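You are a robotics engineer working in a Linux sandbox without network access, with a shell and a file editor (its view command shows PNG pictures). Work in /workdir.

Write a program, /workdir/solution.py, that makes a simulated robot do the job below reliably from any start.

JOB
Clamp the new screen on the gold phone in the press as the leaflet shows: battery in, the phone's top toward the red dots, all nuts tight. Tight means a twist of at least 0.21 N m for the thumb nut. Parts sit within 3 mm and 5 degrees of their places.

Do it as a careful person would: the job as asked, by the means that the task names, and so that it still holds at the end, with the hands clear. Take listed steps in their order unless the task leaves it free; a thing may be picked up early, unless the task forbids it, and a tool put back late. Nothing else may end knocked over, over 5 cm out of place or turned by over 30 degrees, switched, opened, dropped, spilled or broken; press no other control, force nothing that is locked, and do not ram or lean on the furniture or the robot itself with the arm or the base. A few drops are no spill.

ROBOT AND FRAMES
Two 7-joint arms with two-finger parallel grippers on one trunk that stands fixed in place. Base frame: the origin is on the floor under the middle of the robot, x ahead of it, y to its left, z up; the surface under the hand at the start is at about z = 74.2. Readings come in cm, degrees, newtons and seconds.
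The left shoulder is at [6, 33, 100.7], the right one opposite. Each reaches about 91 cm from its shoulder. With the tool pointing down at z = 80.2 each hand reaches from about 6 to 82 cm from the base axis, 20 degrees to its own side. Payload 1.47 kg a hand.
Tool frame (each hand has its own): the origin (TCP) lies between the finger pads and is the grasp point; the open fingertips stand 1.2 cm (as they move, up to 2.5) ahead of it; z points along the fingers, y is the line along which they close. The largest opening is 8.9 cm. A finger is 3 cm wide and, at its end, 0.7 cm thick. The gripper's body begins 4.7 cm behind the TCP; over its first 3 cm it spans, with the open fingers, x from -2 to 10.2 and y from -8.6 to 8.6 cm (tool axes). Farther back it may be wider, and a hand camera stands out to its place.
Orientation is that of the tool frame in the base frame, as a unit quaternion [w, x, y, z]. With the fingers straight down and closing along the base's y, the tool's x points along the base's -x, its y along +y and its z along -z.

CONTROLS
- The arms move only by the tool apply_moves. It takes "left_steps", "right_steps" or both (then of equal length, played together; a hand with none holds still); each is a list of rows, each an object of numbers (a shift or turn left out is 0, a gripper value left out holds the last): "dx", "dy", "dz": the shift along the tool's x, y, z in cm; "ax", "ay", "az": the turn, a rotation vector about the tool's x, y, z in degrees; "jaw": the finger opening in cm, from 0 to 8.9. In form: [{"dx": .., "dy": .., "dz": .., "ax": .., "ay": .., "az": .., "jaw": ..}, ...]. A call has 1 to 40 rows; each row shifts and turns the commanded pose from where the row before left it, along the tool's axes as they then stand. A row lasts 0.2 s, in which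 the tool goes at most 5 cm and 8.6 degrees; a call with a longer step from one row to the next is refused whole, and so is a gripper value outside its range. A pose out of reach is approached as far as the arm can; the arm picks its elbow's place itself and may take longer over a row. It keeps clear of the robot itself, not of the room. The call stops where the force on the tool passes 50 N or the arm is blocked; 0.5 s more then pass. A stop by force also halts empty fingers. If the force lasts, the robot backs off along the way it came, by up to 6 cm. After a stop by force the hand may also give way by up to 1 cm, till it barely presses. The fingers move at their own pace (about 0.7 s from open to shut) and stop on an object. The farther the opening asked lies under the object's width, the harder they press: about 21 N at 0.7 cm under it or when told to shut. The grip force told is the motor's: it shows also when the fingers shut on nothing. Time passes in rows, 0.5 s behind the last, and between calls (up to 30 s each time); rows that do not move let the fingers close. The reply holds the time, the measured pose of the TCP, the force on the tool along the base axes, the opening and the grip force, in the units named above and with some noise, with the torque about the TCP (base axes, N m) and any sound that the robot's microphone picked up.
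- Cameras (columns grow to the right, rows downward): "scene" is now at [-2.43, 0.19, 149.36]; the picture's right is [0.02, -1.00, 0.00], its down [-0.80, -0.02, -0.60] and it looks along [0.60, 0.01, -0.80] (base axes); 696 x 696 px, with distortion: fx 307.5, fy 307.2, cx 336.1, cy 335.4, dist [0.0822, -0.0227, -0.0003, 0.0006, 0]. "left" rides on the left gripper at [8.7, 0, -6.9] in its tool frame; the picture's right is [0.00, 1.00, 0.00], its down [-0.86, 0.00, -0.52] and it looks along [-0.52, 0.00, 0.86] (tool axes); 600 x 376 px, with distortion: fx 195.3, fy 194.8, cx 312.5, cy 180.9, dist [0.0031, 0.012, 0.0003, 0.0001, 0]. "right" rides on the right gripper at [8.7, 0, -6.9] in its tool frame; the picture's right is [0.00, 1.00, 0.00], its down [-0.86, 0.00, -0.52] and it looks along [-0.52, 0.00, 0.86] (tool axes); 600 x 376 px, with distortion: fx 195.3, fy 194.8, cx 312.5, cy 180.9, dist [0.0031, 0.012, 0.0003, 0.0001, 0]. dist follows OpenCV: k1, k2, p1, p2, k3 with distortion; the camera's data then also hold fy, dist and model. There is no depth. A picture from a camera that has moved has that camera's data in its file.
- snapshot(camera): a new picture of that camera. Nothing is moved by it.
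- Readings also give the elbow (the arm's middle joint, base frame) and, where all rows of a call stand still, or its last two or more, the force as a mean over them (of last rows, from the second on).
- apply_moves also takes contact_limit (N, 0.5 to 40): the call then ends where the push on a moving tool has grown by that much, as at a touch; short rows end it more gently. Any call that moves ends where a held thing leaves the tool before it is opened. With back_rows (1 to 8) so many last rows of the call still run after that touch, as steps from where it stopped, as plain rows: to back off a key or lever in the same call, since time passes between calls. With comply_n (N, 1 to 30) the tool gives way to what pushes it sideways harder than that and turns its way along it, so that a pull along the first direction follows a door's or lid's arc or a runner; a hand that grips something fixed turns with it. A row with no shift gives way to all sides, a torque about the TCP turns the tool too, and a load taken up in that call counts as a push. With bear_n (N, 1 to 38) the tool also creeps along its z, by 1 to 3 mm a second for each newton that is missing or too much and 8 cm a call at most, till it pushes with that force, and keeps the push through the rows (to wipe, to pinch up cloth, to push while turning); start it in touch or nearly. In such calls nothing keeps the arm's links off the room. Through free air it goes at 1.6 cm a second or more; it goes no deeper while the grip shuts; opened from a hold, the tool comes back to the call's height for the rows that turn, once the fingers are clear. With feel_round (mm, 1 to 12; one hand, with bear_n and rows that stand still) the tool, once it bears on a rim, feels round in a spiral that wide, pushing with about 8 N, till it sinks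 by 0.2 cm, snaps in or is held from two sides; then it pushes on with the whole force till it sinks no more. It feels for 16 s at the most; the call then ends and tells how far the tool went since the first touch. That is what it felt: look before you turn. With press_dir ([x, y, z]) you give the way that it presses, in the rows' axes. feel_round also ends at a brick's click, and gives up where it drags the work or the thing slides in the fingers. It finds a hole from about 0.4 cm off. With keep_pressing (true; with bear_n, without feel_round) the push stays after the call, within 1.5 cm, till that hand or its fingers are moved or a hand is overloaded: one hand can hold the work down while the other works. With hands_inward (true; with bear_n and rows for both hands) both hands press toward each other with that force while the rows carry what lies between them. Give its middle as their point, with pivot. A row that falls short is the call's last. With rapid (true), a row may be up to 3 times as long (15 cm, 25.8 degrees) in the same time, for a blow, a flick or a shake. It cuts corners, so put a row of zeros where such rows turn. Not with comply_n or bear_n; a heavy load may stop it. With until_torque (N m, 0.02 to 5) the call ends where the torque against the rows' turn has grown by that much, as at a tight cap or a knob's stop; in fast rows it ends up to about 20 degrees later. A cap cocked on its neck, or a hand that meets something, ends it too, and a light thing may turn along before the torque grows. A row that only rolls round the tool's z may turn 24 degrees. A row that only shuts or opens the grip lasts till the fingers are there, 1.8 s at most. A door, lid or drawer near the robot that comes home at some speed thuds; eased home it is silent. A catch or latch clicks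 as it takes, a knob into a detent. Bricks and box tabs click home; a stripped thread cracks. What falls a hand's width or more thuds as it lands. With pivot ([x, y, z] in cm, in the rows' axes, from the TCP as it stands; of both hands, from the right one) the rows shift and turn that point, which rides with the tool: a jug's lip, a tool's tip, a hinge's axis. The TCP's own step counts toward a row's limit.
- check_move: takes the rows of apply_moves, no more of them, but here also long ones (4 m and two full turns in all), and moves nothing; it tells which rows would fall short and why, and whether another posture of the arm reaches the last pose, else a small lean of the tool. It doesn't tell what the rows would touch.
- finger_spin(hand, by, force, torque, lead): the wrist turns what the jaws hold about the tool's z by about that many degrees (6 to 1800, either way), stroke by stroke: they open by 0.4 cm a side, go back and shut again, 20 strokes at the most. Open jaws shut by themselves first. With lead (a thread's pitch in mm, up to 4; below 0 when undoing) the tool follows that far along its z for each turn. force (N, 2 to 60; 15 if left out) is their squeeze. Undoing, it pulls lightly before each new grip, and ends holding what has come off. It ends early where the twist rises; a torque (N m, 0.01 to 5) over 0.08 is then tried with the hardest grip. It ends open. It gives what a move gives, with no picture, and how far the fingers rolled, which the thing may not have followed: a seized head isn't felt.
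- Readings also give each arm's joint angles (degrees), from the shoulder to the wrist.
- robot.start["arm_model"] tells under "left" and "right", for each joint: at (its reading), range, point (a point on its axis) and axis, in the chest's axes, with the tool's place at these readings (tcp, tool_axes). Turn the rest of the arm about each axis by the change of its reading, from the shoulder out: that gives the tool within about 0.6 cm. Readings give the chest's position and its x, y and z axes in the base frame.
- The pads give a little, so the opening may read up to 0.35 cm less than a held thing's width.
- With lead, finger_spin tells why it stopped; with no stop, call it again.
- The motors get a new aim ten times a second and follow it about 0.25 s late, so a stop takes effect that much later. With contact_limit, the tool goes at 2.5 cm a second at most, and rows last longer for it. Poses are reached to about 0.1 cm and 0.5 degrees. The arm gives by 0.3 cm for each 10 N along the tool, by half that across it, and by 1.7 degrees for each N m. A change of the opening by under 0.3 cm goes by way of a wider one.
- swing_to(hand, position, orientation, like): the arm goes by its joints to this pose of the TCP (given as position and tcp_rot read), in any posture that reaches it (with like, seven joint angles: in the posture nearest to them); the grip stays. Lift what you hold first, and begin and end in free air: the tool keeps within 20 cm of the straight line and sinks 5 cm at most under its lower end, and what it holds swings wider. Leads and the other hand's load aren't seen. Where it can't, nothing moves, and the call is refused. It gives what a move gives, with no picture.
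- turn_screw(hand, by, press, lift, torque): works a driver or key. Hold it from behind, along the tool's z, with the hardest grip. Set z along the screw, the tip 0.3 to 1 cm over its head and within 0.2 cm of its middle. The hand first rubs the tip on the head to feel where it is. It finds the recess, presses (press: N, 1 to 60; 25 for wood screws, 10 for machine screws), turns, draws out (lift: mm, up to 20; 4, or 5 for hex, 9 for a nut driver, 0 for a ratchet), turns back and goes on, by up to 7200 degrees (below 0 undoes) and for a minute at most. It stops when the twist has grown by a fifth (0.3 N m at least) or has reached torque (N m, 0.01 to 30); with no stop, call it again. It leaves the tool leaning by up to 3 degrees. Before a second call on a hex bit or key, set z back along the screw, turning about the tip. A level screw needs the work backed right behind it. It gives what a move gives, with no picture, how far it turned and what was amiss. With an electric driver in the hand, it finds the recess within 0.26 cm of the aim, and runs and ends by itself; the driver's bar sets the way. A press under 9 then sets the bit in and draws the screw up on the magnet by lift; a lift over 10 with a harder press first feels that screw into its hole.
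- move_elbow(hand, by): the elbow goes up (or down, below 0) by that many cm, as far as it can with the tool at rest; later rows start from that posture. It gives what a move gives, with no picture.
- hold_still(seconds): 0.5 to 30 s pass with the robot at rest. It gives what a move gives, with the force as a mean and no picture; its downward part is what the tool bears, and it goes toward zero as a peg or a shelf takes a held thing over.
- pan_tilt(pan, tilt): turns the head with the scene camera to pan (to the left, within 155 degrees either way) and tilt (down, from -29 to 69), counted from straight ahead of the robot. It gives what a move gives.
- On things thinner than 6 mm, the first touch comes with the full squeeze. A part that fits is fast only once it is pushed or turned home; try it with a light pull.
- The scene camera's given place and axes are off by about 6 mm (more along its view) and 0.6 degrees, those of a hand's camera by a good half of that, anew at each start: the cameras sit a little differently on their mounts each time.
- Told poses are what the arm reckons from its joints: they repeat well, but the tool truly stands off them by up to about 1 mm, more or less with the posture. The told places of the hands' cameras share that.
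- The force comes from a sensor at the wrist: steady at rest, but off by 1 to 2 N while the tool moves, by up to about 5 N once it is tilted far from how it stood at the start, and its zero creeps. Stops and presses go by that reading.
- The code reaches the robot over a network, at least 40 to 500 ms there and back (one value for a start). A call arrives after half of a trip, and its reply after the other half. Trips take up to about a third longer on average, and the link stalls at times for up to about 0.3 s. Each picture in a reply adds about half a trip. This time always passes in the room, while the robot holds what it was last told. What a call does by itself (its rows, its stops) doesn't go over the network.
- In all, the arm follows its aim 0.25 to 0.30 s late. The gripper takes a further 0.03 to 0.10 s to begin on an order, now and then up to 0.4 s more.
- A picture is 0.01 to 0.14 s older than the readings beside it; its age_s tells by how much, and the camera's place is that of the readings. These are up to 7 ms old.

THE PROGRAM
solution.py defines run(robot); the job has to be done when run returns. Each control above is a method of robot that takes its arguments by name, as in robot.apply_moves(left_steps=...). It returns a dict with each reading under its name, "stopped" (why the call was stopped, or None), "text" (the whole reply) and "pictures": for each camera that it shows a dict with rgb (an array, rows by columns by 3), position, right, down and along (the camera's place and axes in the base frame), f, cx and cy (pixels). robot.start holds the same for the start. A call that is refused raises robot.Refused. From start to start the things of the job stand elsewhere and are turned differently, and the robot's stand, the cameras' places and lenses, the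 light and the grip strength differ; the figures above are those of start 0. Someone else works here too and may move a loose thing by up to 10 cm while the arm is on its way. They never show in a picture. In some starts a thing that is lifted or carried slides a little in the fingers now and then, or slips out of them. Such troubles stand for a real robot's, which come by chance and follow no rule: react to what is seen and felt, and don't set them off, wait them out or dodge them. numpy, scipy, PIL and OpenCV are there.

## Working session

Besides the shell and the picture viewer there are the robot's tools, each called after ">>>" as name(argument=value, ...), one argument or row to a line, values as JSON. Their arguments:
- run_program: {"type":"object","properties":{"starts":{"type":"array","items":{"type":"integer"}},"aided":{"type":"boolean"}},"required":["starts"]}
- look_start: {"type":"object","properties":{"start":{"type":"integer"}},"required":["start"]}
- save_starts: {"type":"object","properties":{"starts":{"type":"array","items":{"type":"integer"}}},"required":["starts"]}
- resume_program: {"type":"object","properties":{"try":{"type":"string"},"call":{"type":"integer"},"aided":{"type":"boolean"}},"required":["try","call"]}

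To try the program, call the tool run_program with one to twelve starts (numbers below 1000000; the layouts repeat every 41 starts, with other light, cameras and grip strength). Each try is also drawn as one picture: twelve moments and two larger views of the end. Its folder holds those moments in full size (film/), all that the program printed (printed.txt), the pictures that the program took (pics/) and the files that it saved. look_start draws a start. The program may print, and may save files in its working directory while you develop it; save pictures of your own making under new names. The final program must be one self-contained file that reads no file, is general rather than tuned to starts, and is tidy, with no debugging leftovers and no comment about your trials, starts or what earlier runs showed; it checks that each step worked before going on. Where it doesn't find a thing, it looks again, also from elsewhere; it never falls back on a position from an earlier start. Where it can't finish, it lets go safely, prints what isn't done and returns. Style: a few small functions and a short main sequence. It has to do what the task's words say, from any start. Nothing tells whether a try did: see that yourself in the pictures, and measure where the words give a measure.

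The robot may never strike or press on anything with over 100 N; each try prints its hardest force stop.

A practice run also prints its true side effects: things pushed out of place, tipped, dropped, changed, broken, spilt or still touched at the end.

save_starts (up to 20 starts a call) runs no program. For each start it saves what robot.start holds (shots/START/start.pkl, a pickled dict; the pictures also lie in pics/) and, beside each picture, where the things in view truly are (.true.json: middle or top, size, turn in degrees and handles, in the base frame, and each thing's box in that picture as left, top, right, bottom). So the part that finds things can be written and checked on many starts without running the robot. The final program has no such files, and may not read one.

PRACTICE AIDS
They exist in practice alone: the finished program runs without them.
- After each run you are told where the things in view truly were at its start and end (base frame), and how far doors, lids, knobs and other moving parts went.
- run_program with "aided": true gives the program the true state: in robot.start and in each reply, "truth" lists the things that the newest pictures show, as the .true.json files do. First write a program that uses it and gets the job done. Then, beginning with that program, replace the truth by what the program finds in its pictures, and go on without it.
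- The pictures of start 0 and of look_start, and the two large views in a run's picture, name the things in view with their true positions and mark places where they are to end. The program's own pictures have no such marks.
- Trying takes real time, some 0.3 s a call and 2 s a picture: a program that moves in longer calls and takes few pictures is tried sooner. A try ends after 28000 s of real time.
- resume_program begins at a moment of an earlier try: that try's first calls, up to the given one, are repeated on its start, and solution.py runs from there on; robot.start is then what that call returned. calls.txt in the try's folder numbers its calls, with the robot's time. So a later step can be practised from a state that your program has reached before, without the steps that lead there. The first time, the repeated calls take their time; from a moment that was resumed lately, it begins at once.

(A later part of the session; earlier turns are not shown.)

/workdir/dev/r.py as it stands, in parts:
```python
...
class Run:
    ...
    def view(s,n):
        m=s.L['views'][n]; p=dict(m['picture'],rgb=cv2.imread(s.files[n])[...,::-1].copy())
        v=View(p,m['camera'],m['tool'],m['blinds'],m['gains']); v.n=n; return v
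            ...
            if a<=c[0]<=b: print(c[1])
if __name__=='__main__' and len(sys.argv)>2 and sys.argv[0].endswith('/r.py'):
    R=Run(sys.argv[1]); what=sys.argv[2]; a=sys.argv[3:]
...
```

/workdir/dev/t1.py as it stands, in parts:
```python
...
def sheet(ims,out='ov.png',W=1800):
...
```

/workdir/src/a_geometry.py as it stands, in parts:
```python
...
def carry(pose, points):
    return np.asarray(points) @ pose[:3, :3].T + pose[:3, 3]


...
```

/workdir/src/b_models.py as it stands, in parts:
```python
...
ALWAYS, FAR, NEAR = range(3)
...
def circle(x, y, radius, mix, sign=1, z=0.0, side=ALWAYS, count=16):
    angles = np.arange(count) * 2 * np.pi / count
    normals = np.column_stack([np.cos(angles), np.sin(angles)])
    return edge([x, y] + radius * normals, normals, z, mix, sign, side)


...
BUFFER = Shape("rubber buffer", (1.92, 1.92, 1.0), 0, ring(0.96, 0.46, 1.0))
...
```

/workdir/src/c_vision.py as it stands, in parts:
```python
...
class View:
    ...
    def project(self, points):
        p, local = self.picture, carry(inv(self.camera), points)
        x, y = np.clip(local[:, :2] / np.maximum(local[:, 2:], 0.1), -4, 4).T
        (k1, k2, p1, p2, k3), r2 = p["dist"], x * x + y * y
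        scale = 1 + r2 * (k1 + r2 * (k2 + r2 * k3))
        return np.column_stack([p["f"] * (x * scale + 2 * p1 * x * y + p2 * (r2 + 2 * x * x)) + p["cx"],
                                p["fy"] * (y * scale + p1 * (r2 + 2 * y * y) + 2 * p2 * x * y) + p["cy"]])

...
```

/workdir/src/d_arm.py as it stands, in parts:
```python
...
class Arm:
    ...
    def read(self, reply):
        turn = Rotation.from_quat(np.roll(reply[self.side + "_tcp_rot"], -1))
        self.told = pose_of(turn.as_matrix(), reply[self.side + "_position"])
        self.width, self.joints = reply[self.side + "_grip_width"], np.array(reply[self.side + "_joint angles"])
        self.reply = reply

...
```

```bash
cd /workdir && ls runs runs/012* runs/012*/film && python dev/r.py 12 calls 254 420 | cut -c1-210
```

```text
runs:
002_start7
003_start0
004_start0
005_start0
006_start0
007_start0
008_start0
009_start0
010_start0
011_start0
012_start0

runs/012_start0:
calls.txt
film
film.png
log.pkl
pics
printed.txt
solution.py

runs/012_start0/film:
00_253s.png
01_281s.png
02_312s.png
03_350s.png
04_389s.png
05_432s.png
06_455s.png
07_507s.png
08_563s.png
09_625s.png
10_693s.png
11_766s.png
#255 t447 r take/jaw [-3.82  0.05 10.53 89.91  0.26] w5.4 g0.0 F[-0.3, -0.2, -0.5] T[0.03, -0.05, 0.0]
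#256 t450 r take/travel [-8.69 -7.62  6.41 60.    0.11] w5.4 g0.1 F[-0.2, -0.3, -0.5] T[0.05, -0.03, 0.0]
#258 t451 r take/move [-8.9  -7.75  6.2  60.    0.  ] w5.4 g0.1 F[-0.1, -0.1, -0.5] T[0.02, -0.03, 0.0]
#259 t453 r take/jaw [-8.9  -7.73  6.21 60.    0.  ] w3.48 g0.0 F[-0.1, -0.1, -0.3] T[0.02, -0.02, 0.0]
#260 t455 r take/lower [-8.87 -7.71  2.55 60.    0.11] w3.48 g0.1 F[-0.3, -0.2, -0.5] T[0.05, -0.07, 0.0]
#262 t456 r take/align/move [-8.84 -7.62  2.61 57.9   0.  ] w3.48 g0.1 F[-0.3, -0.1, -0.4] T[0.01, -0.05, 0.0]
#263 t457 r take/align/move [-8.83 -7.62  2.59 56.88  0.11] w3.48 g0.0 F[-0.4, -0.2, -0.7] T[0.04, -0.06, 0.0]
#264 t459 r take/lower [-8.89 -7.67  1.46 56.88  0.11] w3.48 g0.0 F[-0.1, -0.2, -0.6] T[0.04, -0.02, 0.0]
#265 t461 r take/jaw [-9.26 -7.4   1.48 56.88  0.51] w1.88 g15.0 F[-5.7, 2.3, 1.5] T[0.13, 0.09, 0.09]
#266 t462 r take/move [-8.89 -7.62  3.41 56.62  0.11] w1.88 g14.7 F[-0.1, -0.1, -0.9] T[0.02, -0.01, 0.0]
#267 t467 r insert/travel [ 3.79  4.82  9.36 15.04  0.32] w1.88 g15.0 F[0.0, -0.1, -0.5] T[0.01, -0.01, 0.01]
#269 t468 r <genexpr>/jaw [ 3.77  4.83  9.35 15.04  0.32] w3.88 g0.1 F[-0.2, -0.4, -0.5] T[0.06, -0.03, -0.01]
#270 t470 r <genexpr>/travel [-2.24  4.82 12.04 -0.05 19.81] w3.88 g0.1 F[-0.2, -0.1, -0.6] T[0.01, -0.05, 0.0]
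#272 t472 l take/jaw [-19.92  26.44  26.66  -0.32   0.  ] w5.44 g0.1 F[-0.1, -0.6, 0.1] T[0.08, -0.02, 0.01]
#273 t477 r take/travel/travel [-20.07 -35.5   26.66  -0.02   0.26] w3.88 g0.1 F[0.1, 0.0, -0.8] T[0.01, 0.02, 0.0]
#274 t481 l take/travel [-18.59  -1.19   6.35 -15.15   0.23] w5.44 g0.0 F[0.4, 0.0, 0.0] T[0.01, 0.06, 0.0]
#276 t482 l take/move [-18.56  -1.15   6.18 -15.15   0.23] w5.44 g0.0 F[-0.4, -0.2, -0.1] T[0.02, -0.05, 0.01]
#277 t484 l take/jaw [-18.56  -1.14   6.17 -15.15   0.23] w3.56 g0.1 F[-0.2, -0.4, 0.2] T[0.05, -0.03, 0.01]
#278 t486 l take/lower [-18.62  -1.19   2.49 -15.15   0.26] w3.56 g0.0 F[0.1, -0.4, -0.4] T[0.06, 0.0, 0.01]
#280 t488 l take/align/move [-18.51  -1.21   2.5  -11.68   0.26] w3.56 g0.0 F[0.1, -0.2, 0.0] T[0.02, 0.01, 0.01]
#281 t488 l take/align/move [-18.53  -1.18   2.4  -11.22   0.26] w3.56 g0.0 F[0.0, -0.3, -0.2] T[0.03, -0.01, 0.0]
#282 t489 l take/align/move [-18.52  -1.26   2.4  -11.22   0.26] w3.56 g0.0 F[0.2, -0.2, -0.1] T[0.02, 0.03, 0.01]
#283 t491 l take/lower [-18.52  -1.25   1.29 -11.22   0.26] w3.56 g0.1 F[0.0, -0.3, -0.2] T[0.04, -0.01, 0.01]
#284 t493 l take/jaw [-18.53  -1.25   1.29 -11.22   0.26] w1.8 g18.1 F[-0.1, -0.2, -0.1] T[0.03, -0.02, 0.01]
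#285 t495 l take/move [-18.5   -1.23   3.34 -11.22   0.26] w1.8 g17.5 F[-0.1, -0.4, 0.1] T[0.06, -0.01, 0.01]
#286 t498 l insert/travel [  3.74   4.78   9.35 -15.04   0.23] w1.8 g17.4 F[-0.1, -0.4, -0.2] T[0.05, -0.02, 0.01]
#288 t499 l insert/align/move [  3.83   4.78   9.28 -15.49   0.36] w1.8 g18.1 F[0.1, 0.0, -0.2] T[0.0, 0.03, 0.0]
#289 t500 l insert/align/move [  3.99   4.74   9.33 -14.79   0.34] w1.8 g17.9 F[0.2, -0.5, -0.4] T[0.07, 0.02, 0.0]
#290 t501 l insert/align/move [  3.87   4.74   9.2  -14.79   0.36] w1.8 g17.7 F[0.0, -0.4, -0.2] T[0.05, 0.0, 0.02]
#291 t504 l insert/lower [  3.89   4.79   8.68 -14.79   0.36] w1.8 g17.6 F[-0.3, 0.2, 0.5] T[-0.01, 0.03, 0.0] STOP row 9 (left hand): touch
#292 t504 l insert/move [  3.86   4.8    9.13 -14.79   0.36] w1.8 g18.0 F[0.1, -0.1, -0.3] T[0.01, 0.02, 0.0]
#294 t507 l insert/lower [  3.87   4.78   8.64 -14.79   0.36] w1.8 g16.9 F[0.0, -0.1, -0.1] T[0.01, 0.0, 0.01] STOP row 9 (left hand): touch
#295 t508 l insert/move [  3.88   4.81   9.22 -14.79   0.34] w1.8 g16.9 F[0.1, -0.5, -0.2] T[0.06, 0.0, 0.0]
#297 t510 l insert/align/move [  3.88   4.8    9.21 -14.8    0.83] w1.8 g17.6 F[0.1, -0.2, -0.4] T[0.02, 0.0, 0.0]
#298 t512 l insert/lower [  3.87   4.75   8.67 -14.8    0.83] w1.8 g17.1 F[-0.1, -0.2, -0.1] T[0.04, 0.03, 0.0] STOP row 9 (left hand): touch
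#299 t513 l insert/move [  3.87   4.76   9.18 -14.8    0.83] w1.8 g17.0 F[-0.1, -0.3, -0.3] T[0.03, -0.02, 0.02]
#301 t514 l insert/align/move [  3.65   4.78   9.18 -14.79   1.39] w1.8 g17.6 F[-0.1, -0.2, 0.0] T[0.03, -0.01, 0.0]
#302 t518 l insert/lower [  3.71   4.75   6.74 -14.79   1.39] w1.8 g17.2 F[0.2, -0.2, 0.1] T[0.02, 0.03, 0.01] STOP row 16 (left hand): touch
#303 t520 l let_go/jaw [  3.71   4.75   6.73 -14.79   1.39] w2.72 g0.1 F[0.3, -0.4, 0.0] T[0.06, 0.04, 0.01]
#304 t521 l let_go/move [  3.68   4.76   8.5  -14.79   1.39] w2.72 g0.1 F[-0.2, -0.1, 0.1] T[0.0, -0.04, 0.0]
#305 t522 l check_seat/move [  3.67   4.79  11.53 -14.79   1.39] w2.72 g0.1 F[0.0, -0.2, 0.0] T[0.02, 0.0, 0.01]
#306 t524 l check_seat/jaw [  3.68   4.77  11.54 -14.79   1.39] w8.88 g0.1 F[0.0, -0.1, -0.2] T[0.02, -0.01, 0.0]
#308 t525 r take/jaw [-20.07 -35.5   26.64  -0.02   0.32] w5.4 g0.1 F[-0.1, 0.0, -0.5] T[0.02, -0.02, 0.0]
#309 t530 l take/travel/travel [-20.13  26.38  26.54   0.02   0.36] w8.88 g0.1 F[0.4, -0.2, -0.1] T[0.02, 0.06, 0.0]
#310 t533 r take/travel [ -3.24 -27.66   6.33  -0.02   0.26] w5.4 g0.1 F[-0.2, -0.2, -0.6] T[0.03, -0.04, 0.0]
#312 t534 r take/move [ -3.57 -27.87   6.26  -0.02   0.26] w5.4 g0.1 F[-0.1, -0.3, -0.6] T[0.05, -0.01, 0.0]
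#313 t536 r take/jaw [ -3.57 -27.87   6.26   0.09   0.32] w3.48 g0.0 F[-0.1, -0.2, -0.3] T[0.03, -0.01, 0.0]
#314 t538 r take/lower [ -3.55 -27.88   2.53   0.09   0.26] w3.48 g0.0 F[0.0, -0.1, -0.3] T[0.03, -0.01, 0.0]
#316 t540 r take/lower [ -3.63 -27.9    1.26   0.09   0.26] w3.48 g0.0 F[0.0, -0.2, -0.3] T[0.03, 0.0, 0.0]
#317 t542 r take/jaw [ -3.61 -27.87   1.37   0.09   0.16] w1.8 g17.6 F[0.0, -0.5, -0.1] T[0.09, 0.02, 0.0]
#318 t544 r take/move [ -3.54 -27.88   3.32   0.09   0.16] w1.8 g17.7 F[-0.2, -0.2, -0.2] T[0.04, -0.03, 0.0]
#319 t548 r insert/travel [-3.89 -4.76  9.37 15.26  0.34] w1.8 g17.9 F[-0.2, -0.2, -0.7] T[0.03, -0.03, 0.0]
#321 t549 r insert/align/move [-3.69 -4.72  9.28 15.26  0.16] w1.8 g18.3 F[-0.1, -0.1, -0.4] T[0.01, -0.02, 0.0]
#322 t552 r insert/lower [-3.7  -4.74  8.63 15.26  0.16] w1.8 g17.3 F[-0.2, -0.3, -0.1] T[0.03, -0.05, 0.0] STOP row 10 (right hand): touch
#323 t553 r insert/move [-3.75 -4.8   9.25 15.26  0.26] w1.8 g17.6 F[-0.1, -0.4, -0.4] T[0.06, -0.01, -0.01]
#325 t554 r insert/align/move [-3.59 -4.76  9.32 15.26  0.16] w1.8 g17.7 F[-0.1, -0.3, -0.5] T[0.05, -0.02, -0.01]
#326 t555 r insert/align/move [-3.73 -4.79  9.27 15.26  0.11] w1.8 g17.2 F[-0.3, -0.2, -0.5] T[0.03, -0.04, -0.01]
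#327 t558 r insert/lower [-3.7  -4.79  8.6  15.26  0.16] w1.8 g17.9 F[-0.2, -0.2, 0.0] T[0.02, 0.0, 0.0] STOP row 10 (right hand): touch
#328 t559 r insert/move [-3.73 -4.78  9.31 15.26  0.16] w1.8 g16.8 F[-0.1, -0.1, -0.5] T[0.02, 0.0, 0.0]
#330 t560 r insert/align/move [-3.58 -4.77  9.34 15.26  0.16] w1.76 g17.7 F[0.1, -0.1, -0.3] T[0.01, 0.01, 0.0]
#331 t562 r insert/lower [-3.61 -4.78  8.63 15.26  0.16] w1.76 g17.6 F[0.0, -0.2, 0.1] T[0.04, -0.02, -0.01] STOP row 10 (right hand): touch
#332 t564 r insert/move [-3.66 -4.75  9.26 15.26  0.16] w1.76 g17.8 F[0.1, 0.0, -0.3] T[0.0, 0.02, 0.0]
#334 t565 r insert/align/move [-3.81 -4.89  9.26 15.26  0.16] w1.76 g17.5 F[0.1, -0.3, -0.7] T[0.05, 0.01, 0.0]
#335 t566 r insert/align/move [-3.78 -4.77  9.26 15.26  0.16] w1.76 g17.8 F[-0.4, -0.1, -0.6] T[0.02, -0.06, 0.0]
#336 t567 r insert/align/move [-3.92 -4.8   9.25 15.26  0.16] w1.76 g18.1 F[-0.1, -0.1, -0.2] T[0.03, -0.02, 0.0]
#337 t569 r insert/lower [-3.9  -4.78  8.49 15.26  0.23] w1.76 g16.8 F[-0.5, -0.4, -0.7] T[0.0, 0.0, 0.0] STOP row 10 (right hand): touch
#338 t570 r insert/move [-3.91 -4.78  9.4  15.26  0.16] w1.76 g17.4 F[0.0, -0.1, -0.4] T[0.01, 0.0, 0.0]
#340 t572 r insert/align/move [-3.68 -4.69  9.28 15.26  0.16] w1.76 g17.7 F[0.1, -0.1, -0.5] T[0.01, 0.02, 0.0]
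#341 t572 r insert/align/move [-3.83 -4.68  9.27 15.26  0.16] w1.76 g17.0 F[0.2, -0.2, -0.4] T[0.04, 0.04, -0.01]
#342 t573 r insert/align/move [-3.66 -4.68  9.29 15.26  0.16] w1.76 g17.3 F[-0.1, -0.1, -0.3] T[0.01, -0.02, -0.01]
#343 t576 r insert/lower [-3.7  -4.69  8.62 15.26  0.23] w1.76 g17.8 F[-0.1, -0.4, 0.2] T[0.04, 0.02, -0.01] STOP row 9 (right hand): touch
#344 t577 r insert/move [-3.74 -4.69  9.16 15.26  0.16] w1.76 g17.6 F[-0.1, 0.0, -0.6] T[0.0, -0.02, 0.0]
#346 t578 r insert/align/move [-3.72 -4.9   9.27 15.26  0.16] w1.76 g17.1 F[0.1, -0.1, -0.4] T[0.02, 0.02, -0.01]
#347 t581 r insert/lower [-3.69 -4.9   8.6  15.26  0.16] w1.76 g17.3 F[0.2, -0.3, -0.2] T[0.05, 0.03, 0.0] STOP row 10 (right hand): touch
#348 t582 r insert/move [-3.72 -4.91  9.28 15.26  0.26] w1.76 g17.1 F[-0.1, -0.3, -0.5] T[0.05, -0.01, -0.01]
#350 t583 r insert/align/move [-3.62 -4.64  9.29 15.26  0.46] w1.76 g17.2 F[0.2, -0.4, -0.2] T[0.07, 0.02, 0.01]
#351 t584 r insert/align/move [-3.6  -4.79  9.22 15.26  0.46] w1.76 g17.0 F[0.0, -0.2, -0.3] T[0.03, 0.0, 0.0]
#352 t585 r insert/align/move [-3.64 -4.66  9.22 15.26  0.46] w1.76 g16.9 F[-0.1, -0.1, -0.4] T[0.02, -0.02, 0.0]
#353 t588 r insert/lower [-3.62 -4.68  8.6  15.26  0.46] w1.76 g17.5 F[-0.2, -0.4, -0.3] T[0.07, -0.03, 0.0] STOP row 9 (right hand): touch
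#354 t589 r insert/move [-3.66 -4.71  9.19 15.26  0.36] w1.76 g17.3 F[-0.4, -0.4, -0.2] T[0.06, -0.06, -0.01]
#356 t590 r insert/align/move [-3.83 -4.9   9.31 15.26  0.46] w1.76 g17.7 F[-0.1, -0.4, -0.4] T[0.06, 0.0, -0.01]
#357 t592 r insert/lower [-3.84 -4.87  8.54 15.26  0.36] w1.76 g17.6 F[-0.5, 0.0, -0.4] T[-0.01, -0.03, 0.0] STOP row 10 (right hand): touch
#358 t594 r insert/move [-3.84 -4.89  9.36 15.26  0.34] w1.76 g17.8 F[-0.5, -0.5, -0.3] T[0.07, -0.07, 0.0]
#360 t595 r insert/align/move [-3.61 -4.88  9.23 15.26  0.36] w1.76 g17.1 F[-0.3, -0.3, -0.3] T[0.04, -0.05, 0.0]
#361 t597 r insert/lower [-3.62 -4.88  8.6  15.26  0.46] w1.76 g17.8 F[0.0, -0.1, 0.2] T[0.02, 0.0, 0.0] STOP row 9 (right hand): touch
#362 t598 r insert/move [-3.68 -4.9   9.25 15.26  0.34] w1.76 g18.0 F[-0.2, -0.1, -0.4] T[0.02, -0.03, -0.01]
#364 t599 r insert/align/move [-3.8  -4.65  9.19 15.26  0.46] w1.76 g17.2 F[-0.1, -0.4, -0.3] T[0.06, -0.01, 0.0]
#365 t600 r insert/align/move [-3.77 -4.78  9.33 15.26  0.46] w1.76 g16.8 F[-0.1, -0.5, -0.6] T[0.07, -0.02, 0.0]
#366 t601 r insert/align/move [-3.88 -4.77  9.22 15.26  0.46] w1.76 g17.3 F[-0.1, -0.1, -0.2] T[0.01, 0.0, 0.0]
#367 t604 r insert/lower [-3.86 -4.78  8.55 15.26  0.34] w1.76 g16.6 F[-0.3, -0.7, -0.3] T[0.05, -0.01, 0.0] STOP row 9 (right hand): touch
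#368 t605 r insert/move [-3.87 -4.79  9.27 15.26  0.34] w1.76 g17.4 F[-0.2, -0.1, -0.3] T[0.01, -0.03, 0.0]
#369 t606 r <genexpr>/jaw [-3.87 -4.79  9.27 15.26  0.46] w3.92 g0.0 F[-0.1, -0.1, -0.2] T[0.01, -0.02, 0.0]
#370 t608 r <genexpr>/travel [-9.89 -4.76 11.99  0.01 19.92] w3.92 g0.1 F[0.3, -0.2, -0.1] T[0.02, 0.02, 0.01]
#372 t610 r take/jaw [-9.89 -4.76 12.09  0.01 19.92] w5.4 g0.0 F[0.0, -0.2, -0.2] T[0.03, -0.02, 0.01]
#373 t613 r take/travel [-15.6  -31.33   6.5    0.09   0.11] w5.4 g0.1 F[-0.1, -0.2, -0.2] T[0.03, -0.01, 0.0]
#375 t615 r take/move [-15.83 -31.35   6.02  -0.37   0.11] w5.4 g0.0 F[-0.3, -0.5, -0.1] T[0.07, -0.05, 0.0]
#376 t616 r take/jaw [-15.81 -31.3    6.02  -0.37   0.23] w3.52 g0.2 F[-0.3, -0.3, 0.0] T[0.04, -0.04, 0.0]
#377 t618 r take/lower [-15.8  -31.34   2.32  -0.37   0.23] w3.52 g0.0 F[-0.1, -0.2, -0.2] T[0.03, -0.02, 0.01]
#379 t620 r take/align/move [-15.68 -31.32   2.24   1.47   0.11] w3.52 g0.1 F[-0.2, -0.1, -0.4] T[0.01, -0.03, 0.0]
#380 t622 r take/lower [-15.73 -31.33   1.12   1.47   0.23] w3.52 g0.0 F[0.0, -0.2, 0.0] T[0.03, 0.01, 0.01]
#381 t623 r take/jaw [-15.71 -31.33   1.14   1.35   0.11] w1.88 g14.7 F[0.2, 0.0, 0.4] T[0.01, -0.02, 0.0]
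#382 t624 r take/move [-15.74 -31.32   3.1    1.35   0.11] w1.88 g14.7 F[-0.1, -0.5, -0.2] T[0.07, -0.02, 0.0]
#383 t629 r insert/travel [-3.81 -4.79  9.44 14.81  0.16] w1.88 g15.6 F[-0.3, -0.2, -0.1] T[0.04, -0.05, 0.0]
#385 t630 r insert/align/move [-3.6  -4.8   9.38 14.81  0.11] w1.88 g15.5 F[-0.2, -0.2, 0.0] T[0.02, -0.03, 0.0]
#386 t631 r insert/align/move [-3.59 -4.78  9.27 14.81  0.46] w1.88 g15.4 F[-0.2, -0.2, -0.1] T[0.03, -0.03, 0.0]
#387 t633 r insert/lower [-3.59 -4.79  8.59 14.81  0.46] w1.88 g15.4 F[-0.1, -0.1, 0.1] T[-0.01, -0.02, 0.01] STOP row 9 (right hand): touch
#388 t634 r insert/move [-3.6  -4.78  9.18 14.81  0.46] w1.88 g14.7 F[0.1, -0.2, -0.3] T[0.03, 0.02, 0.0]
#390 t637 r insert/lower [-3.56 -4.77  8.59 14.81  0.46] w1.88 g14.3 F[-0.1, 0.0, 0.1] T[0.0, -0.03, 0.01] STOP row 9 (right hand): touch
#391 t638 r insert/move [-3.6  -4.8   9.23 14.81  0.46] w1.88 g14.9 F[-0.4, -0.2, -0.5] T[0.03, -0.05, 0.0]
#393 t639 r insert/align/move [-3.52 -4.8   9.17 14.7   1.15] w1.88 g15.2 F[-0.1, -0.1, -0.4] T[0.03, -0.01, 0.0]
#394 t642 r insert/lower [-3.46 -4.77  8.57 14.7   1.15] w1.88 g15.2 F[-0.5, -0.6, 0.3] T[0.06, -0.03, 0.0] STOP row 9 (right hand): touch
#395 t643 r insert/move [-3.52 -4.81  9.25 14.81  1.04] w1.88 g14.8 F[-0.3, -0.3, -0.3] T[0.04, -0.04, 0.0]
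#397 t644 r insert/align/move [-3.7  -4.78  9.24 14.81  1.04] w1.88 g15.7 F[-0.1, -0.4, -0.2] T[0.05, -0.01, 0.0]
#398 t646 r insert/lower [-3.72 -4.79  8.56 14.81  1.04] w1.88 g15.2 F[-0.1, -0.4, 0.1] T[0.06, -0.04, 0.01] STOP row 9 (right hand): touch
#399 t647 r insert/move [-3.67 -4.81  9.2  14.81  1.15] w1.88 g14.7 F[0.1, -0.3, -0.6] T[0.04, 0.02, 0.0]
#401 t648 r insert/align/move [-3.61 -4.67  9.37 14.7   1.04] w1.88 g15.4 F[0.1, -0.1, -0.5] T[0.0, 0.0, 0.0]
#402 t649 r insert/align/move [-3.52 -4.68  9.22 14.7   1.04] w1.88 g15.2 F[-0.1, -0.2, -0.3] T[0.02, -0.01, 0.01]
#403 t652 r insert/lower [-3.49 -4.64  8.58 14.7   1.04] w1.88 g14.8 F[0.0, -0.4, 0.1] T[0.05, 0.01, 0.01] STOP row 9 (right hand): touch
#404 t653 r insert/move [-3.54 -4.69  9.18 14.7   1.04] w1.88 g15.4 F[-0.5, -0.3, -0.2] T[0.03, -0.08, 0.01]
#406 t654 r insert/align/move [-3.61 -4.88  9.3  14.7   1.04] w1.88 g15.1 F[-0.5, -0.4, -0.1] T[0.06, -0.06, 0.01]
#407 t657 r insert/lower [-3.54 -4.85  8.56 14.7   1.04] w1.88 g15.1 F[-0.3, -0.3, -0.2] T[0.04, -0.05, 0.0] STOP row 11 (right hand): touch
#408 t658 r insert/move [-3.61 -4.87  9.32 14.7   1.04] w1.88 g15.2 F[0.0, -0.4, -0.4] T[0.05, 0.0, 0.0]
#410 t659 r insert/align/move [-3.5  -4.61  9.27 14.69  0.46] w1.88 g14.8 F[-0.2, -0.2, -0.3] T[0.03, -0.02, 0.01]
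#411 t660 r insert/align/move [-3.49 -4.8   9.25 14.69  0.47] w1.88 g14.7 F[-0.2, -0.2, -0.2] T[0.03, -0.03, 0.01]
#412 t661 r insert/align/move [-3.61 -4.66  9.25 14.69  0.47] w1.88 g14.7 F[-0.3, -0.2, 0.0] T[0.04, -0.04, 0.0]
#413 t664 r insert/lower [-3.61 -4.66  8.58 14.69  0.47] w1.88 g15.0 F[-0.1, -0.4, 0.1] T[0.06, -0.04, 0.01] STOP row 9 (right hand): touch
#414 t665 r insert/move [-3.53 -4.68  9.2  14.69  0.47] w1.88 g14.6 F[-0.3, -0.6, -0.5] T[0.1, -0.05, -0.01]
#416 t666 r insert/align/move [-3.8  -4.9   9.16 14.69  0.58] w1.88 g15.0 F[0.2, -0.5, -0.3] T[0.08, 0.02, 0.0]
#417 t669 r insert/lower [-3.77 -4.88  8.49 14.69  0.58] w1.88 g15.1 F[-0.3, -0.3, -0.3] T[0.05, -0.02, 0.0] STOP row 10 (right hand): touch
#418 t670 r insert/move [-3.76 -4.9   9.22 14.69  0.47] w1.88 g14.7 F[-0.1, -0.3, -0.2] T[0.05, 0.0, 0.0]
#420 t671 r insert/align/move [-3.57 -4.89  9.17 14.81  0.16] w1.88 g14.6 F[-0.4, 0.0, -0.2] T[-0.01, -0.05, 0.0]
```

View /workdir/start0/pics/000_scene.png

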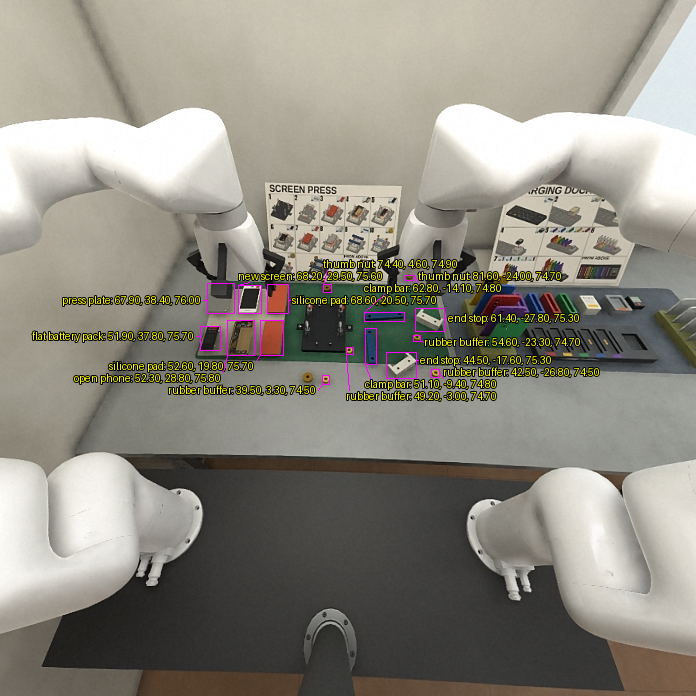

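```bash
cd /workdir && cat dev/t1.py; grep -n "fit \(in_hand\|press_in\)" runs/012_start0/printed.txt | tail -62 | cut -c1-170; python dev/r.py 12 pics 257 261 268 287 320 384
```

```text
import pickle,json,time,sys,glob,os
for f in sorted(glob.glob('src/*.py')): exec(compile(open(f).read(),f,'exec'))
np.set_printoptions(precision=2,suppress=True,linewidth=170)
C=pickle.load(open('dev/cal0.pkl','rb'))
def fixof(h):
    c=C[h][4:]; return pose_of(Rotation.from_rotvec(c[3:]).as_matrix(),c[:3])
def V(f):
    r=pickle.load(open(f+'.pkl','rb')); h,p=list(r['pictures'].items())[0]
    O=inv(frame(*C[h][:3],np.degrees(C[h][3])))
    cam=pose_of(np.column_stack([p[a] for a in ('right','down','along')]),p['position'])
    tool=O@pose_of(Rotation.from_quat(np.roll(r[h+'_tcp_rot'],-1)).as_matrix(),r[h+'_position'])
    return View(p,O@cam@fixof(h),tool,carry_boxes(tool,hand_boxes(round(r[h+'_grip_width'],1))[:-1]),white_balance(p['rgb']))
def ov(v,items,s=4,pad=10,text=None,blinds=(),maxw=None):
    uv=[];ok=[]
    for sh,T in items:
        e=sh.edges; P=carry(T,e[:,:3]); far=((P-v.camera[:3,3])*(e[:,3:5]@T[:3,:2].T)).sum(1)>0
        P=P[e[:,7]!=np.where(far,NEAR,FAR)]
        uv.append(v.project(P)); ok.append(v.shows(P,blinds))
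    uv=np.vstack(uv); ok=np.concatenate(ok); x0,y0=np.clip(uv.min(0)-pad,0,[590,366]).astype(int); x1,y1=np.clip(uv.max(0)+pad,[x0+5,y0+5],[600,376]).astype(int)
    if maxw: s=min(8,maxw/max(x1-x0,y1-y0))
    im=cv2.resize(v.picture['rgb'][y0:y1,x0:x1,::-1],None,fx=s,fy=s,interpolation=cv2.INTER_CUBIC).copy()
    for (u,w),k in zip(uv,ok): cv2.circle(im,(int((u-x0+.5)*s),int((w-y0+.5)*s)),1,(255,0,255) if k else (255,255,0),-1)
    if text: cv2.putText(im,text,(2,12),0,.45,(0,0,0),3); cv2.putText(im,text,(2,12),0,.45,(0,255,255),1)
    return im
def sheet(ims,out='ov.png',W=1800):
    rows=[[]]
    for im in ims:
        if sum(i.shape[1] for i in rows[-1])+im.shape[1]>W: rows.append([])
        rows[-1].append(im[:,:W])
    R=[]
    for r in rows:
        if not r: continue
        H=max(i.shape[0] for i in r); c=np.zeros((H,W,3),np.uint8); x=0
        for i in r: c[:i.shape[0],x:x+i.shape[1]]=i; x+=i.shape[1]
        R.append(c)
    cv2.imwrite(out,np.vstack(R))
def show(T): return np.r_[T[:3,3],yaw_of(T),lean_of(T)]
class Fake:
    def __init__(s,i=0): s.start=pickle.load(open(f'shots/{i}/start.pkl','rb'))
85:    fit press_in [300] press q0.38 [ 0.03  0.01 -0.   -0.04] d[ 0.03  0.01 -0.  ] [ 0.  0. -0.]
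88:    fit press_in [307] press q0.53 [ 0.01  0.02 -0.   -0.03] d[ 0.01  0.02 -0.  ] [ 0.  0. -0.]
95:    fit in_hand [320] rubber buffer q0.86 [-3.98 -4.78  7.57 15.26] d[-0.14  0.01  0.01] [ 0.  -0.5  0. ]
96:    fit press_in [320] press q0.39 [-0.   -0.   -0.04 -0.02] d[-0.   -0.   -0.04] [ 0.  0. -0.]
98:    fit in_hand [324] rubber buffer q0.88 [-3.85 -4.82  7.46 15.26] d[0.01 0.   0.  ] [ 0.   0.2 -0. ]
99:    fit press_in [324] press q0.39 [ 0.02 -0.02 -0.02 -0.  ] d[ 0.02 -0.02 -0.02] [ 0.  0. -0.]
101:    fit in_hand [329] rubber buffer q0.84 [-3.8  -4.8   7.52 15.26] d[ 0.02 -0.01  0.  ] [-0.   0.1  0. ]
102:    fit press_in [329] press q0.40 [ 0.01 -0.02 -0.03 -0.02] d[ 0.01 -0.02 -0.03] [ 0.  0. -0.]
104:    fit in_hand [333] rubber buffer q0.92 [-3.7  -4.76  7.47 15.26] d[ 0.03 -0.    0.  ] [-0.   0.1 -0. ]
105:    fit press_in [333] press q0.43 [ 0.03 -0.02 -0.04  0.  ] d[ 0.03 -0.02 -0.04] [0. 0. 0.]
107:    fit in_hand [339] rubber buffer q0.90 [-3.96 -4.8   7.62 15.26] d[-0.02 -0.    0.  ] [-0. -0. -0.]
108:    fit press_in [339] press q0.37 [ 0.01 -0.02 -0.03 -0.02] d[ 0.01 -0.02 -0.03] [ 0.  0. -0.]
110:    fit in_hand [345] rubber buffer q0.88 [-3.82 -4.71  7.38 15.26] d[-0.03  0.01  0.  ] [ 0.   0.1 -0. ]
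111:    fit press_in [345] press q0.39 [-0.   -0.   -0.02 -0.01] d[-0.   -0.   -0.02] [ 0.  0. -0.]
113:    fit in_hand [349] rubber buffer q0.80 [-3.78 -4.92  7.49 15.26] d[ 0.03  0.01 -0.01] [ 0.   0.1 -0. ]
114:    fit press_in [349] press q0.39 [ 0.01 -0.02 -0.05 -0.05] d[ 0.01 -0.02 -0.05] [-0.  0. -0.]
116:    fit in_hand [355] rubber buffer q0.84 [-3.69 -4.71  7.4  15.26] d[ 0.02  0.   -0.  ] [ 0.  0. -0.]
117:    fit press_in [355] press q0.43 [ 0.04 -0.03 -0.05 -0.01] d[ 0.04 -0.03 -0.05] [ 0.  0. -0.]
119:    fit in_hand [359] rubber buffer q0.92 [-3.89 -4.9   7.56 15.26] d[-0.03  0.   -0.01] [-0.  0.  0.]
120:    fit press_in [359] press q0.39 [-0.01 -0.02 -0.04  0.04] d[-0.01 -0.02 -0.04] [0. 0. 0.]
122:    fit in_hand [363] rubber buffer q0.90 [-3.72 -4.9   7.44 15.26] d[ 0.01  0.   -0.01] [0. 0. 0.]
123:    fit press_in [363] press q0.40 [ 0.01 -0.03 -0.04 -0.02] d[ 0.01 -0.03 -0.04] [ 0.  0. -0.]
131:    fit in_hand [384] rubber buffer q0.89 [-4.   -4.84  7.61 14.81] d[-0.18  0.    0.01] [ 0.  -0.4  0. ]
132:    fit press_in [384] press q0.40 [-0.01 -0.02 -0.03  0.  ] d[-0.01 -0.02 -0.03] [0. 0. 0.]
134:    fit in_hand [389] rubber buffer q0.91 [-3.78 -4.83  7.36 14.81] d[ 0.01 -0.    0.  ] [ 0.  -0.2  0. ]
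135:    fit press_in [389] press q0.40 [ 0.01 -0.02 -0.04 -0.01] d[ 0.01 -0.02 -0.04] [ 0.  0. -0.]
137:    fit in_hand [392] rubber buffer q0.84 [-3.79 -4.84  7.41 14.81] d[-0.    0.01  0.  ] [ 0.  -0.2  0. ]
138:    fit press_in [392] press q0.41 [ 0.   -0.01 -0.05 -0.02] d[ 0.   -0.01 -0.05] [ 0. -0. -0.]
140:    fit in_hand [396] rubber buffer q0.85 [-3.69 -4.84  7.44 14.81] d[0.04 0.   0.01] [ 0.  -0.2  0. ]
141:    fit press_in [396] press q0.40 [-0.   -0.02 -0.05  0.05] d[-0.   -0.02 -0.05] [0. 0. 0.]
143:    fit in_hand [400] rubber buffer q0.84 [-3.95 -4.86  7.41 14.81] d[-0.11  0.01  0.02] [ 0.  0. -0.]
144:    fit press_in [400] press q0.39 [-0.01 -0.01 -0.03 -0.01] d[-0.01 -0.01 -0.03] [ 0.  0. -0.]
146:    fit in_hand [405] rubber buffer q0.93 [-3.69 -4.7   7.4  14.69] d[0.14 0.   0.01] [ 0.   0.2 -0. ]
147:    fit press_in [405] press q0.41 [ 0.   -0.01 -0.05  0.01] d[ 0.   -0.01 -0.05] [ 0. -0.  0.]
149:    fit in_hand [409] rubber buffer q0.93 [-3.78 -4.89  7.55 14.69] d[-0.03 -0.01  0.01] [-0.   0.2  0. ]
150:    fit press_in [409] press q0.40 [-0.01 -0.02 -0.03  0.01] d[-0.01 -0.02 -0.03] [0. 0. 0.]
152:    fit in_hand [415] rubber buffer q0.91 [-3.7  -4.71  7.43 14.69] d[-0.01  0.    0.01] [-0.   0.3  0. ]
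153:    fit press_in [415] press q0.41 [-0.02 -0.01 -0.03 -0.03] d[-0.02 -0.01 -0.03] [-0. -0. -0.]
155:    fit in_hand [419] rubber buffer q0.85 [-3.88 -4.9   7.45 14.69] d[ 0.06  0.02 -0.  ] [ 0.   0.4 -0. ]
156:    fit press_in [419] press q0.38 [ 0.    0.01 -0.04 -0.01] d[ 0.    0.01 -0.04] [ 0.  0. -0.]
158:    fit in_hand [423] rubber buffer q0.84 [-3.74 -4.91  7.44 14.81] d[-0.02 -0.01  0.02] [-0.   0.3  0. ]
159:    fit press_in [423] press q0.41 [-0.01 -0.02 -0.02 -0.04] d[-0.01 -0.02 -0.02] [ 0. -0. -0.]
167:    fit in_hand [442] rubber buffer q0.64 [ -4.04  -4.9    7.6  -29.74] d[-0.18 -0.18  0.03] [-0.1  0.1 -0. ]
168:    fit press_in [442] press q0.38 [ 0.01 -0.02 -0.03 -0.  ] d[ 0.01 -0.02 -0.03] [-0.  0. -0.]
170:    fit in_hand [447] rubber buffer q0.85 [ -3.85  -4.9    7.58 -29.85] d[-0.09 -0.06  0.04] [-0.2  0.2 -0. ]
171:    fit press_in [447] press q0.43 [ 0.   -0.02 -0.04  0.01] d[ 0.   -0.02 -0.04] [ 0. -0.  0.]
173:    fit in_hand [453] rubber buffer q0.77 [ -3.86  -4.85   7.46 -29.74] d[-0.    0.01  0.04] [-0.2  0.2  0. ]
174:    fit press_in [453] press q0.44 [ 0.01 -0.03 -0.04  0.03] d[ 0.01 -0.03 -0.04] [-0. -0.  0.]
176:    fit in_hand [459] rubber buffer q0.88 [ -3.58  -4.81   7.48 -29.74] d[0.03 0.04 0.05] [-0.2  0.2  0. ]
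177:    fit press_in [459] press q0.43 [ 0.02 -0.02 -0.03 -0.02] d[ 0.02 -0.02 -0.03] [-0. -0. -0.]
179:    fit in_hand [463] rubber buffer q0.76 [ -3.85  -4.79   7.56 -29.74] d[0.04 0.03 0.03] [-0.1  0.1  0. ]
180:    fit press_in [463] press q0.44 [ 0.01 -0.   -0.04  0.02] d[ 0.01 -0.   -0.04] [-0. -0.  0.]
182:    fit in_hand [467] rubber buffer q0.90 [ -3.78  -4.68   7.51 -29.74] d[0.04 0.05 0.04] [-0.1  0.1  0. ]
183:    fit press_in [467] press q0.45 [ 0.01  0.   -0.05  0.  ] d[ 0.01  0.   -0.05] [ 0. -0.  0.]
185:    fit in_hand [473] rubber buffer q0.84 [ -3.88  -4.91   7.48 -29.74] d[ 0.02 -0.    0.02] [-0.  0.  0.]
186:    fit press_in [473] press q0.41 [ 0.01 -0.02 -0.04 -0.05] d[ 0.01 -0.02 -0.04] [-0.   0.  -0.1]
188:    fit in_hand [479] rubber buffer q0.92 [ -3.7   -4.76   7.41 -29.74] d[-0.01 -0.    0.03] [-0.  0. -0.]
189:    fit press_in [479] press q0.43 [ 0.01 -0.02 -0.04  0.02] d[ 0.01 -0.02 -0.04] [ 0. -0.  0.]
191:    fit in_hand [484] rubber buffer q0.84 [ -3.87  -4.96   7.43 -29.74] d[-0.02  0.01  0.02] [-0.1  0.1 -0. ]
192:    fit press_in [484] press q0.40 [ 0.   -0.01 -0.02 -0.01] d[ 0.   -0.01 -0.02] [-0.  0. -0.]
194:    fit in_hand [488] rubber buffer q0.96 [ -3.71  -4.91   7.55 -29.85] d[0.08 0.07 0.02] [ 0.1 -0.1 -0. ]
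195:    fit press_in [488] press q0.45 [ 0.   -0.03 -0.05  0.04] d[ 0.   -0.03 -0.05] [-0.  0.  0.]
```

View /workdir/ov.png

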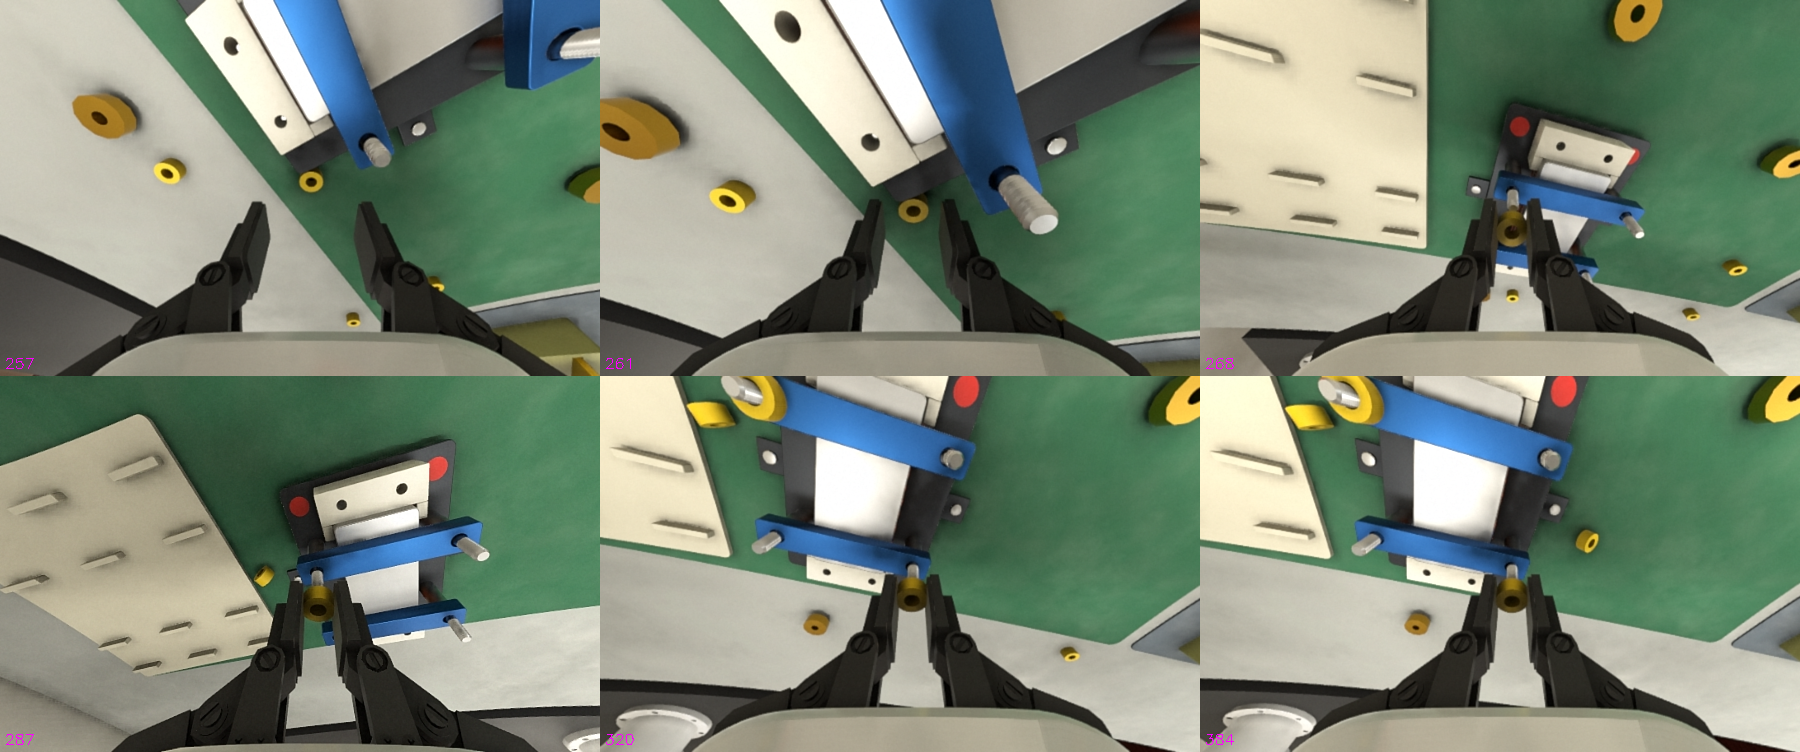

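```bash
cd /workdir && cat > /tmp/z.py <<'E'
exec(open('dev/r.py').read().split("if __name__")[0])
R=Run(12)
ims=[]
for n in (268,287,293,300,320,324,333,384,389,442):
    v=R.view(n); f=[f for f in R.fits if f['views']==[n] and f['who']=='in_hand'][0]
    im=v.picture['rgb'][185:255,280:345,::-1].astype(float)
    im=np.clip((im/255)**0.55*255,0,255).astype(np.uint8)
    s=5.5
    im=cv2.resize(im,None,fx=s,fy=s,interpolation=cv2.INTER_CUBIC)
    im2=im.copy()
    e=BUFFER.edges; T=f['pose']; P=carry(T,e[:,:3]); far=((P-v.camera[:3,3])*(e[:,3:5]@T[:3,:2].T)).sum(1)>0
    P=P[e[:,7]!=np.where(far,NEAR,FAR)]
    for u,w in v.project(P): cv2.circle(im2,(int((u-280+.5)*s),int((w-185+.5)*s)),1,(255,0,255),-1)
    cv2.putText(im2,f"{n} w{R.L['views'][n]['width']}",(2,12),0,.45,(0,255,255),1)
    ims.append(np.vstack([im,im2]))
sheet(ims)
E
python /tmp/z.py
```

```text
(no output)
```

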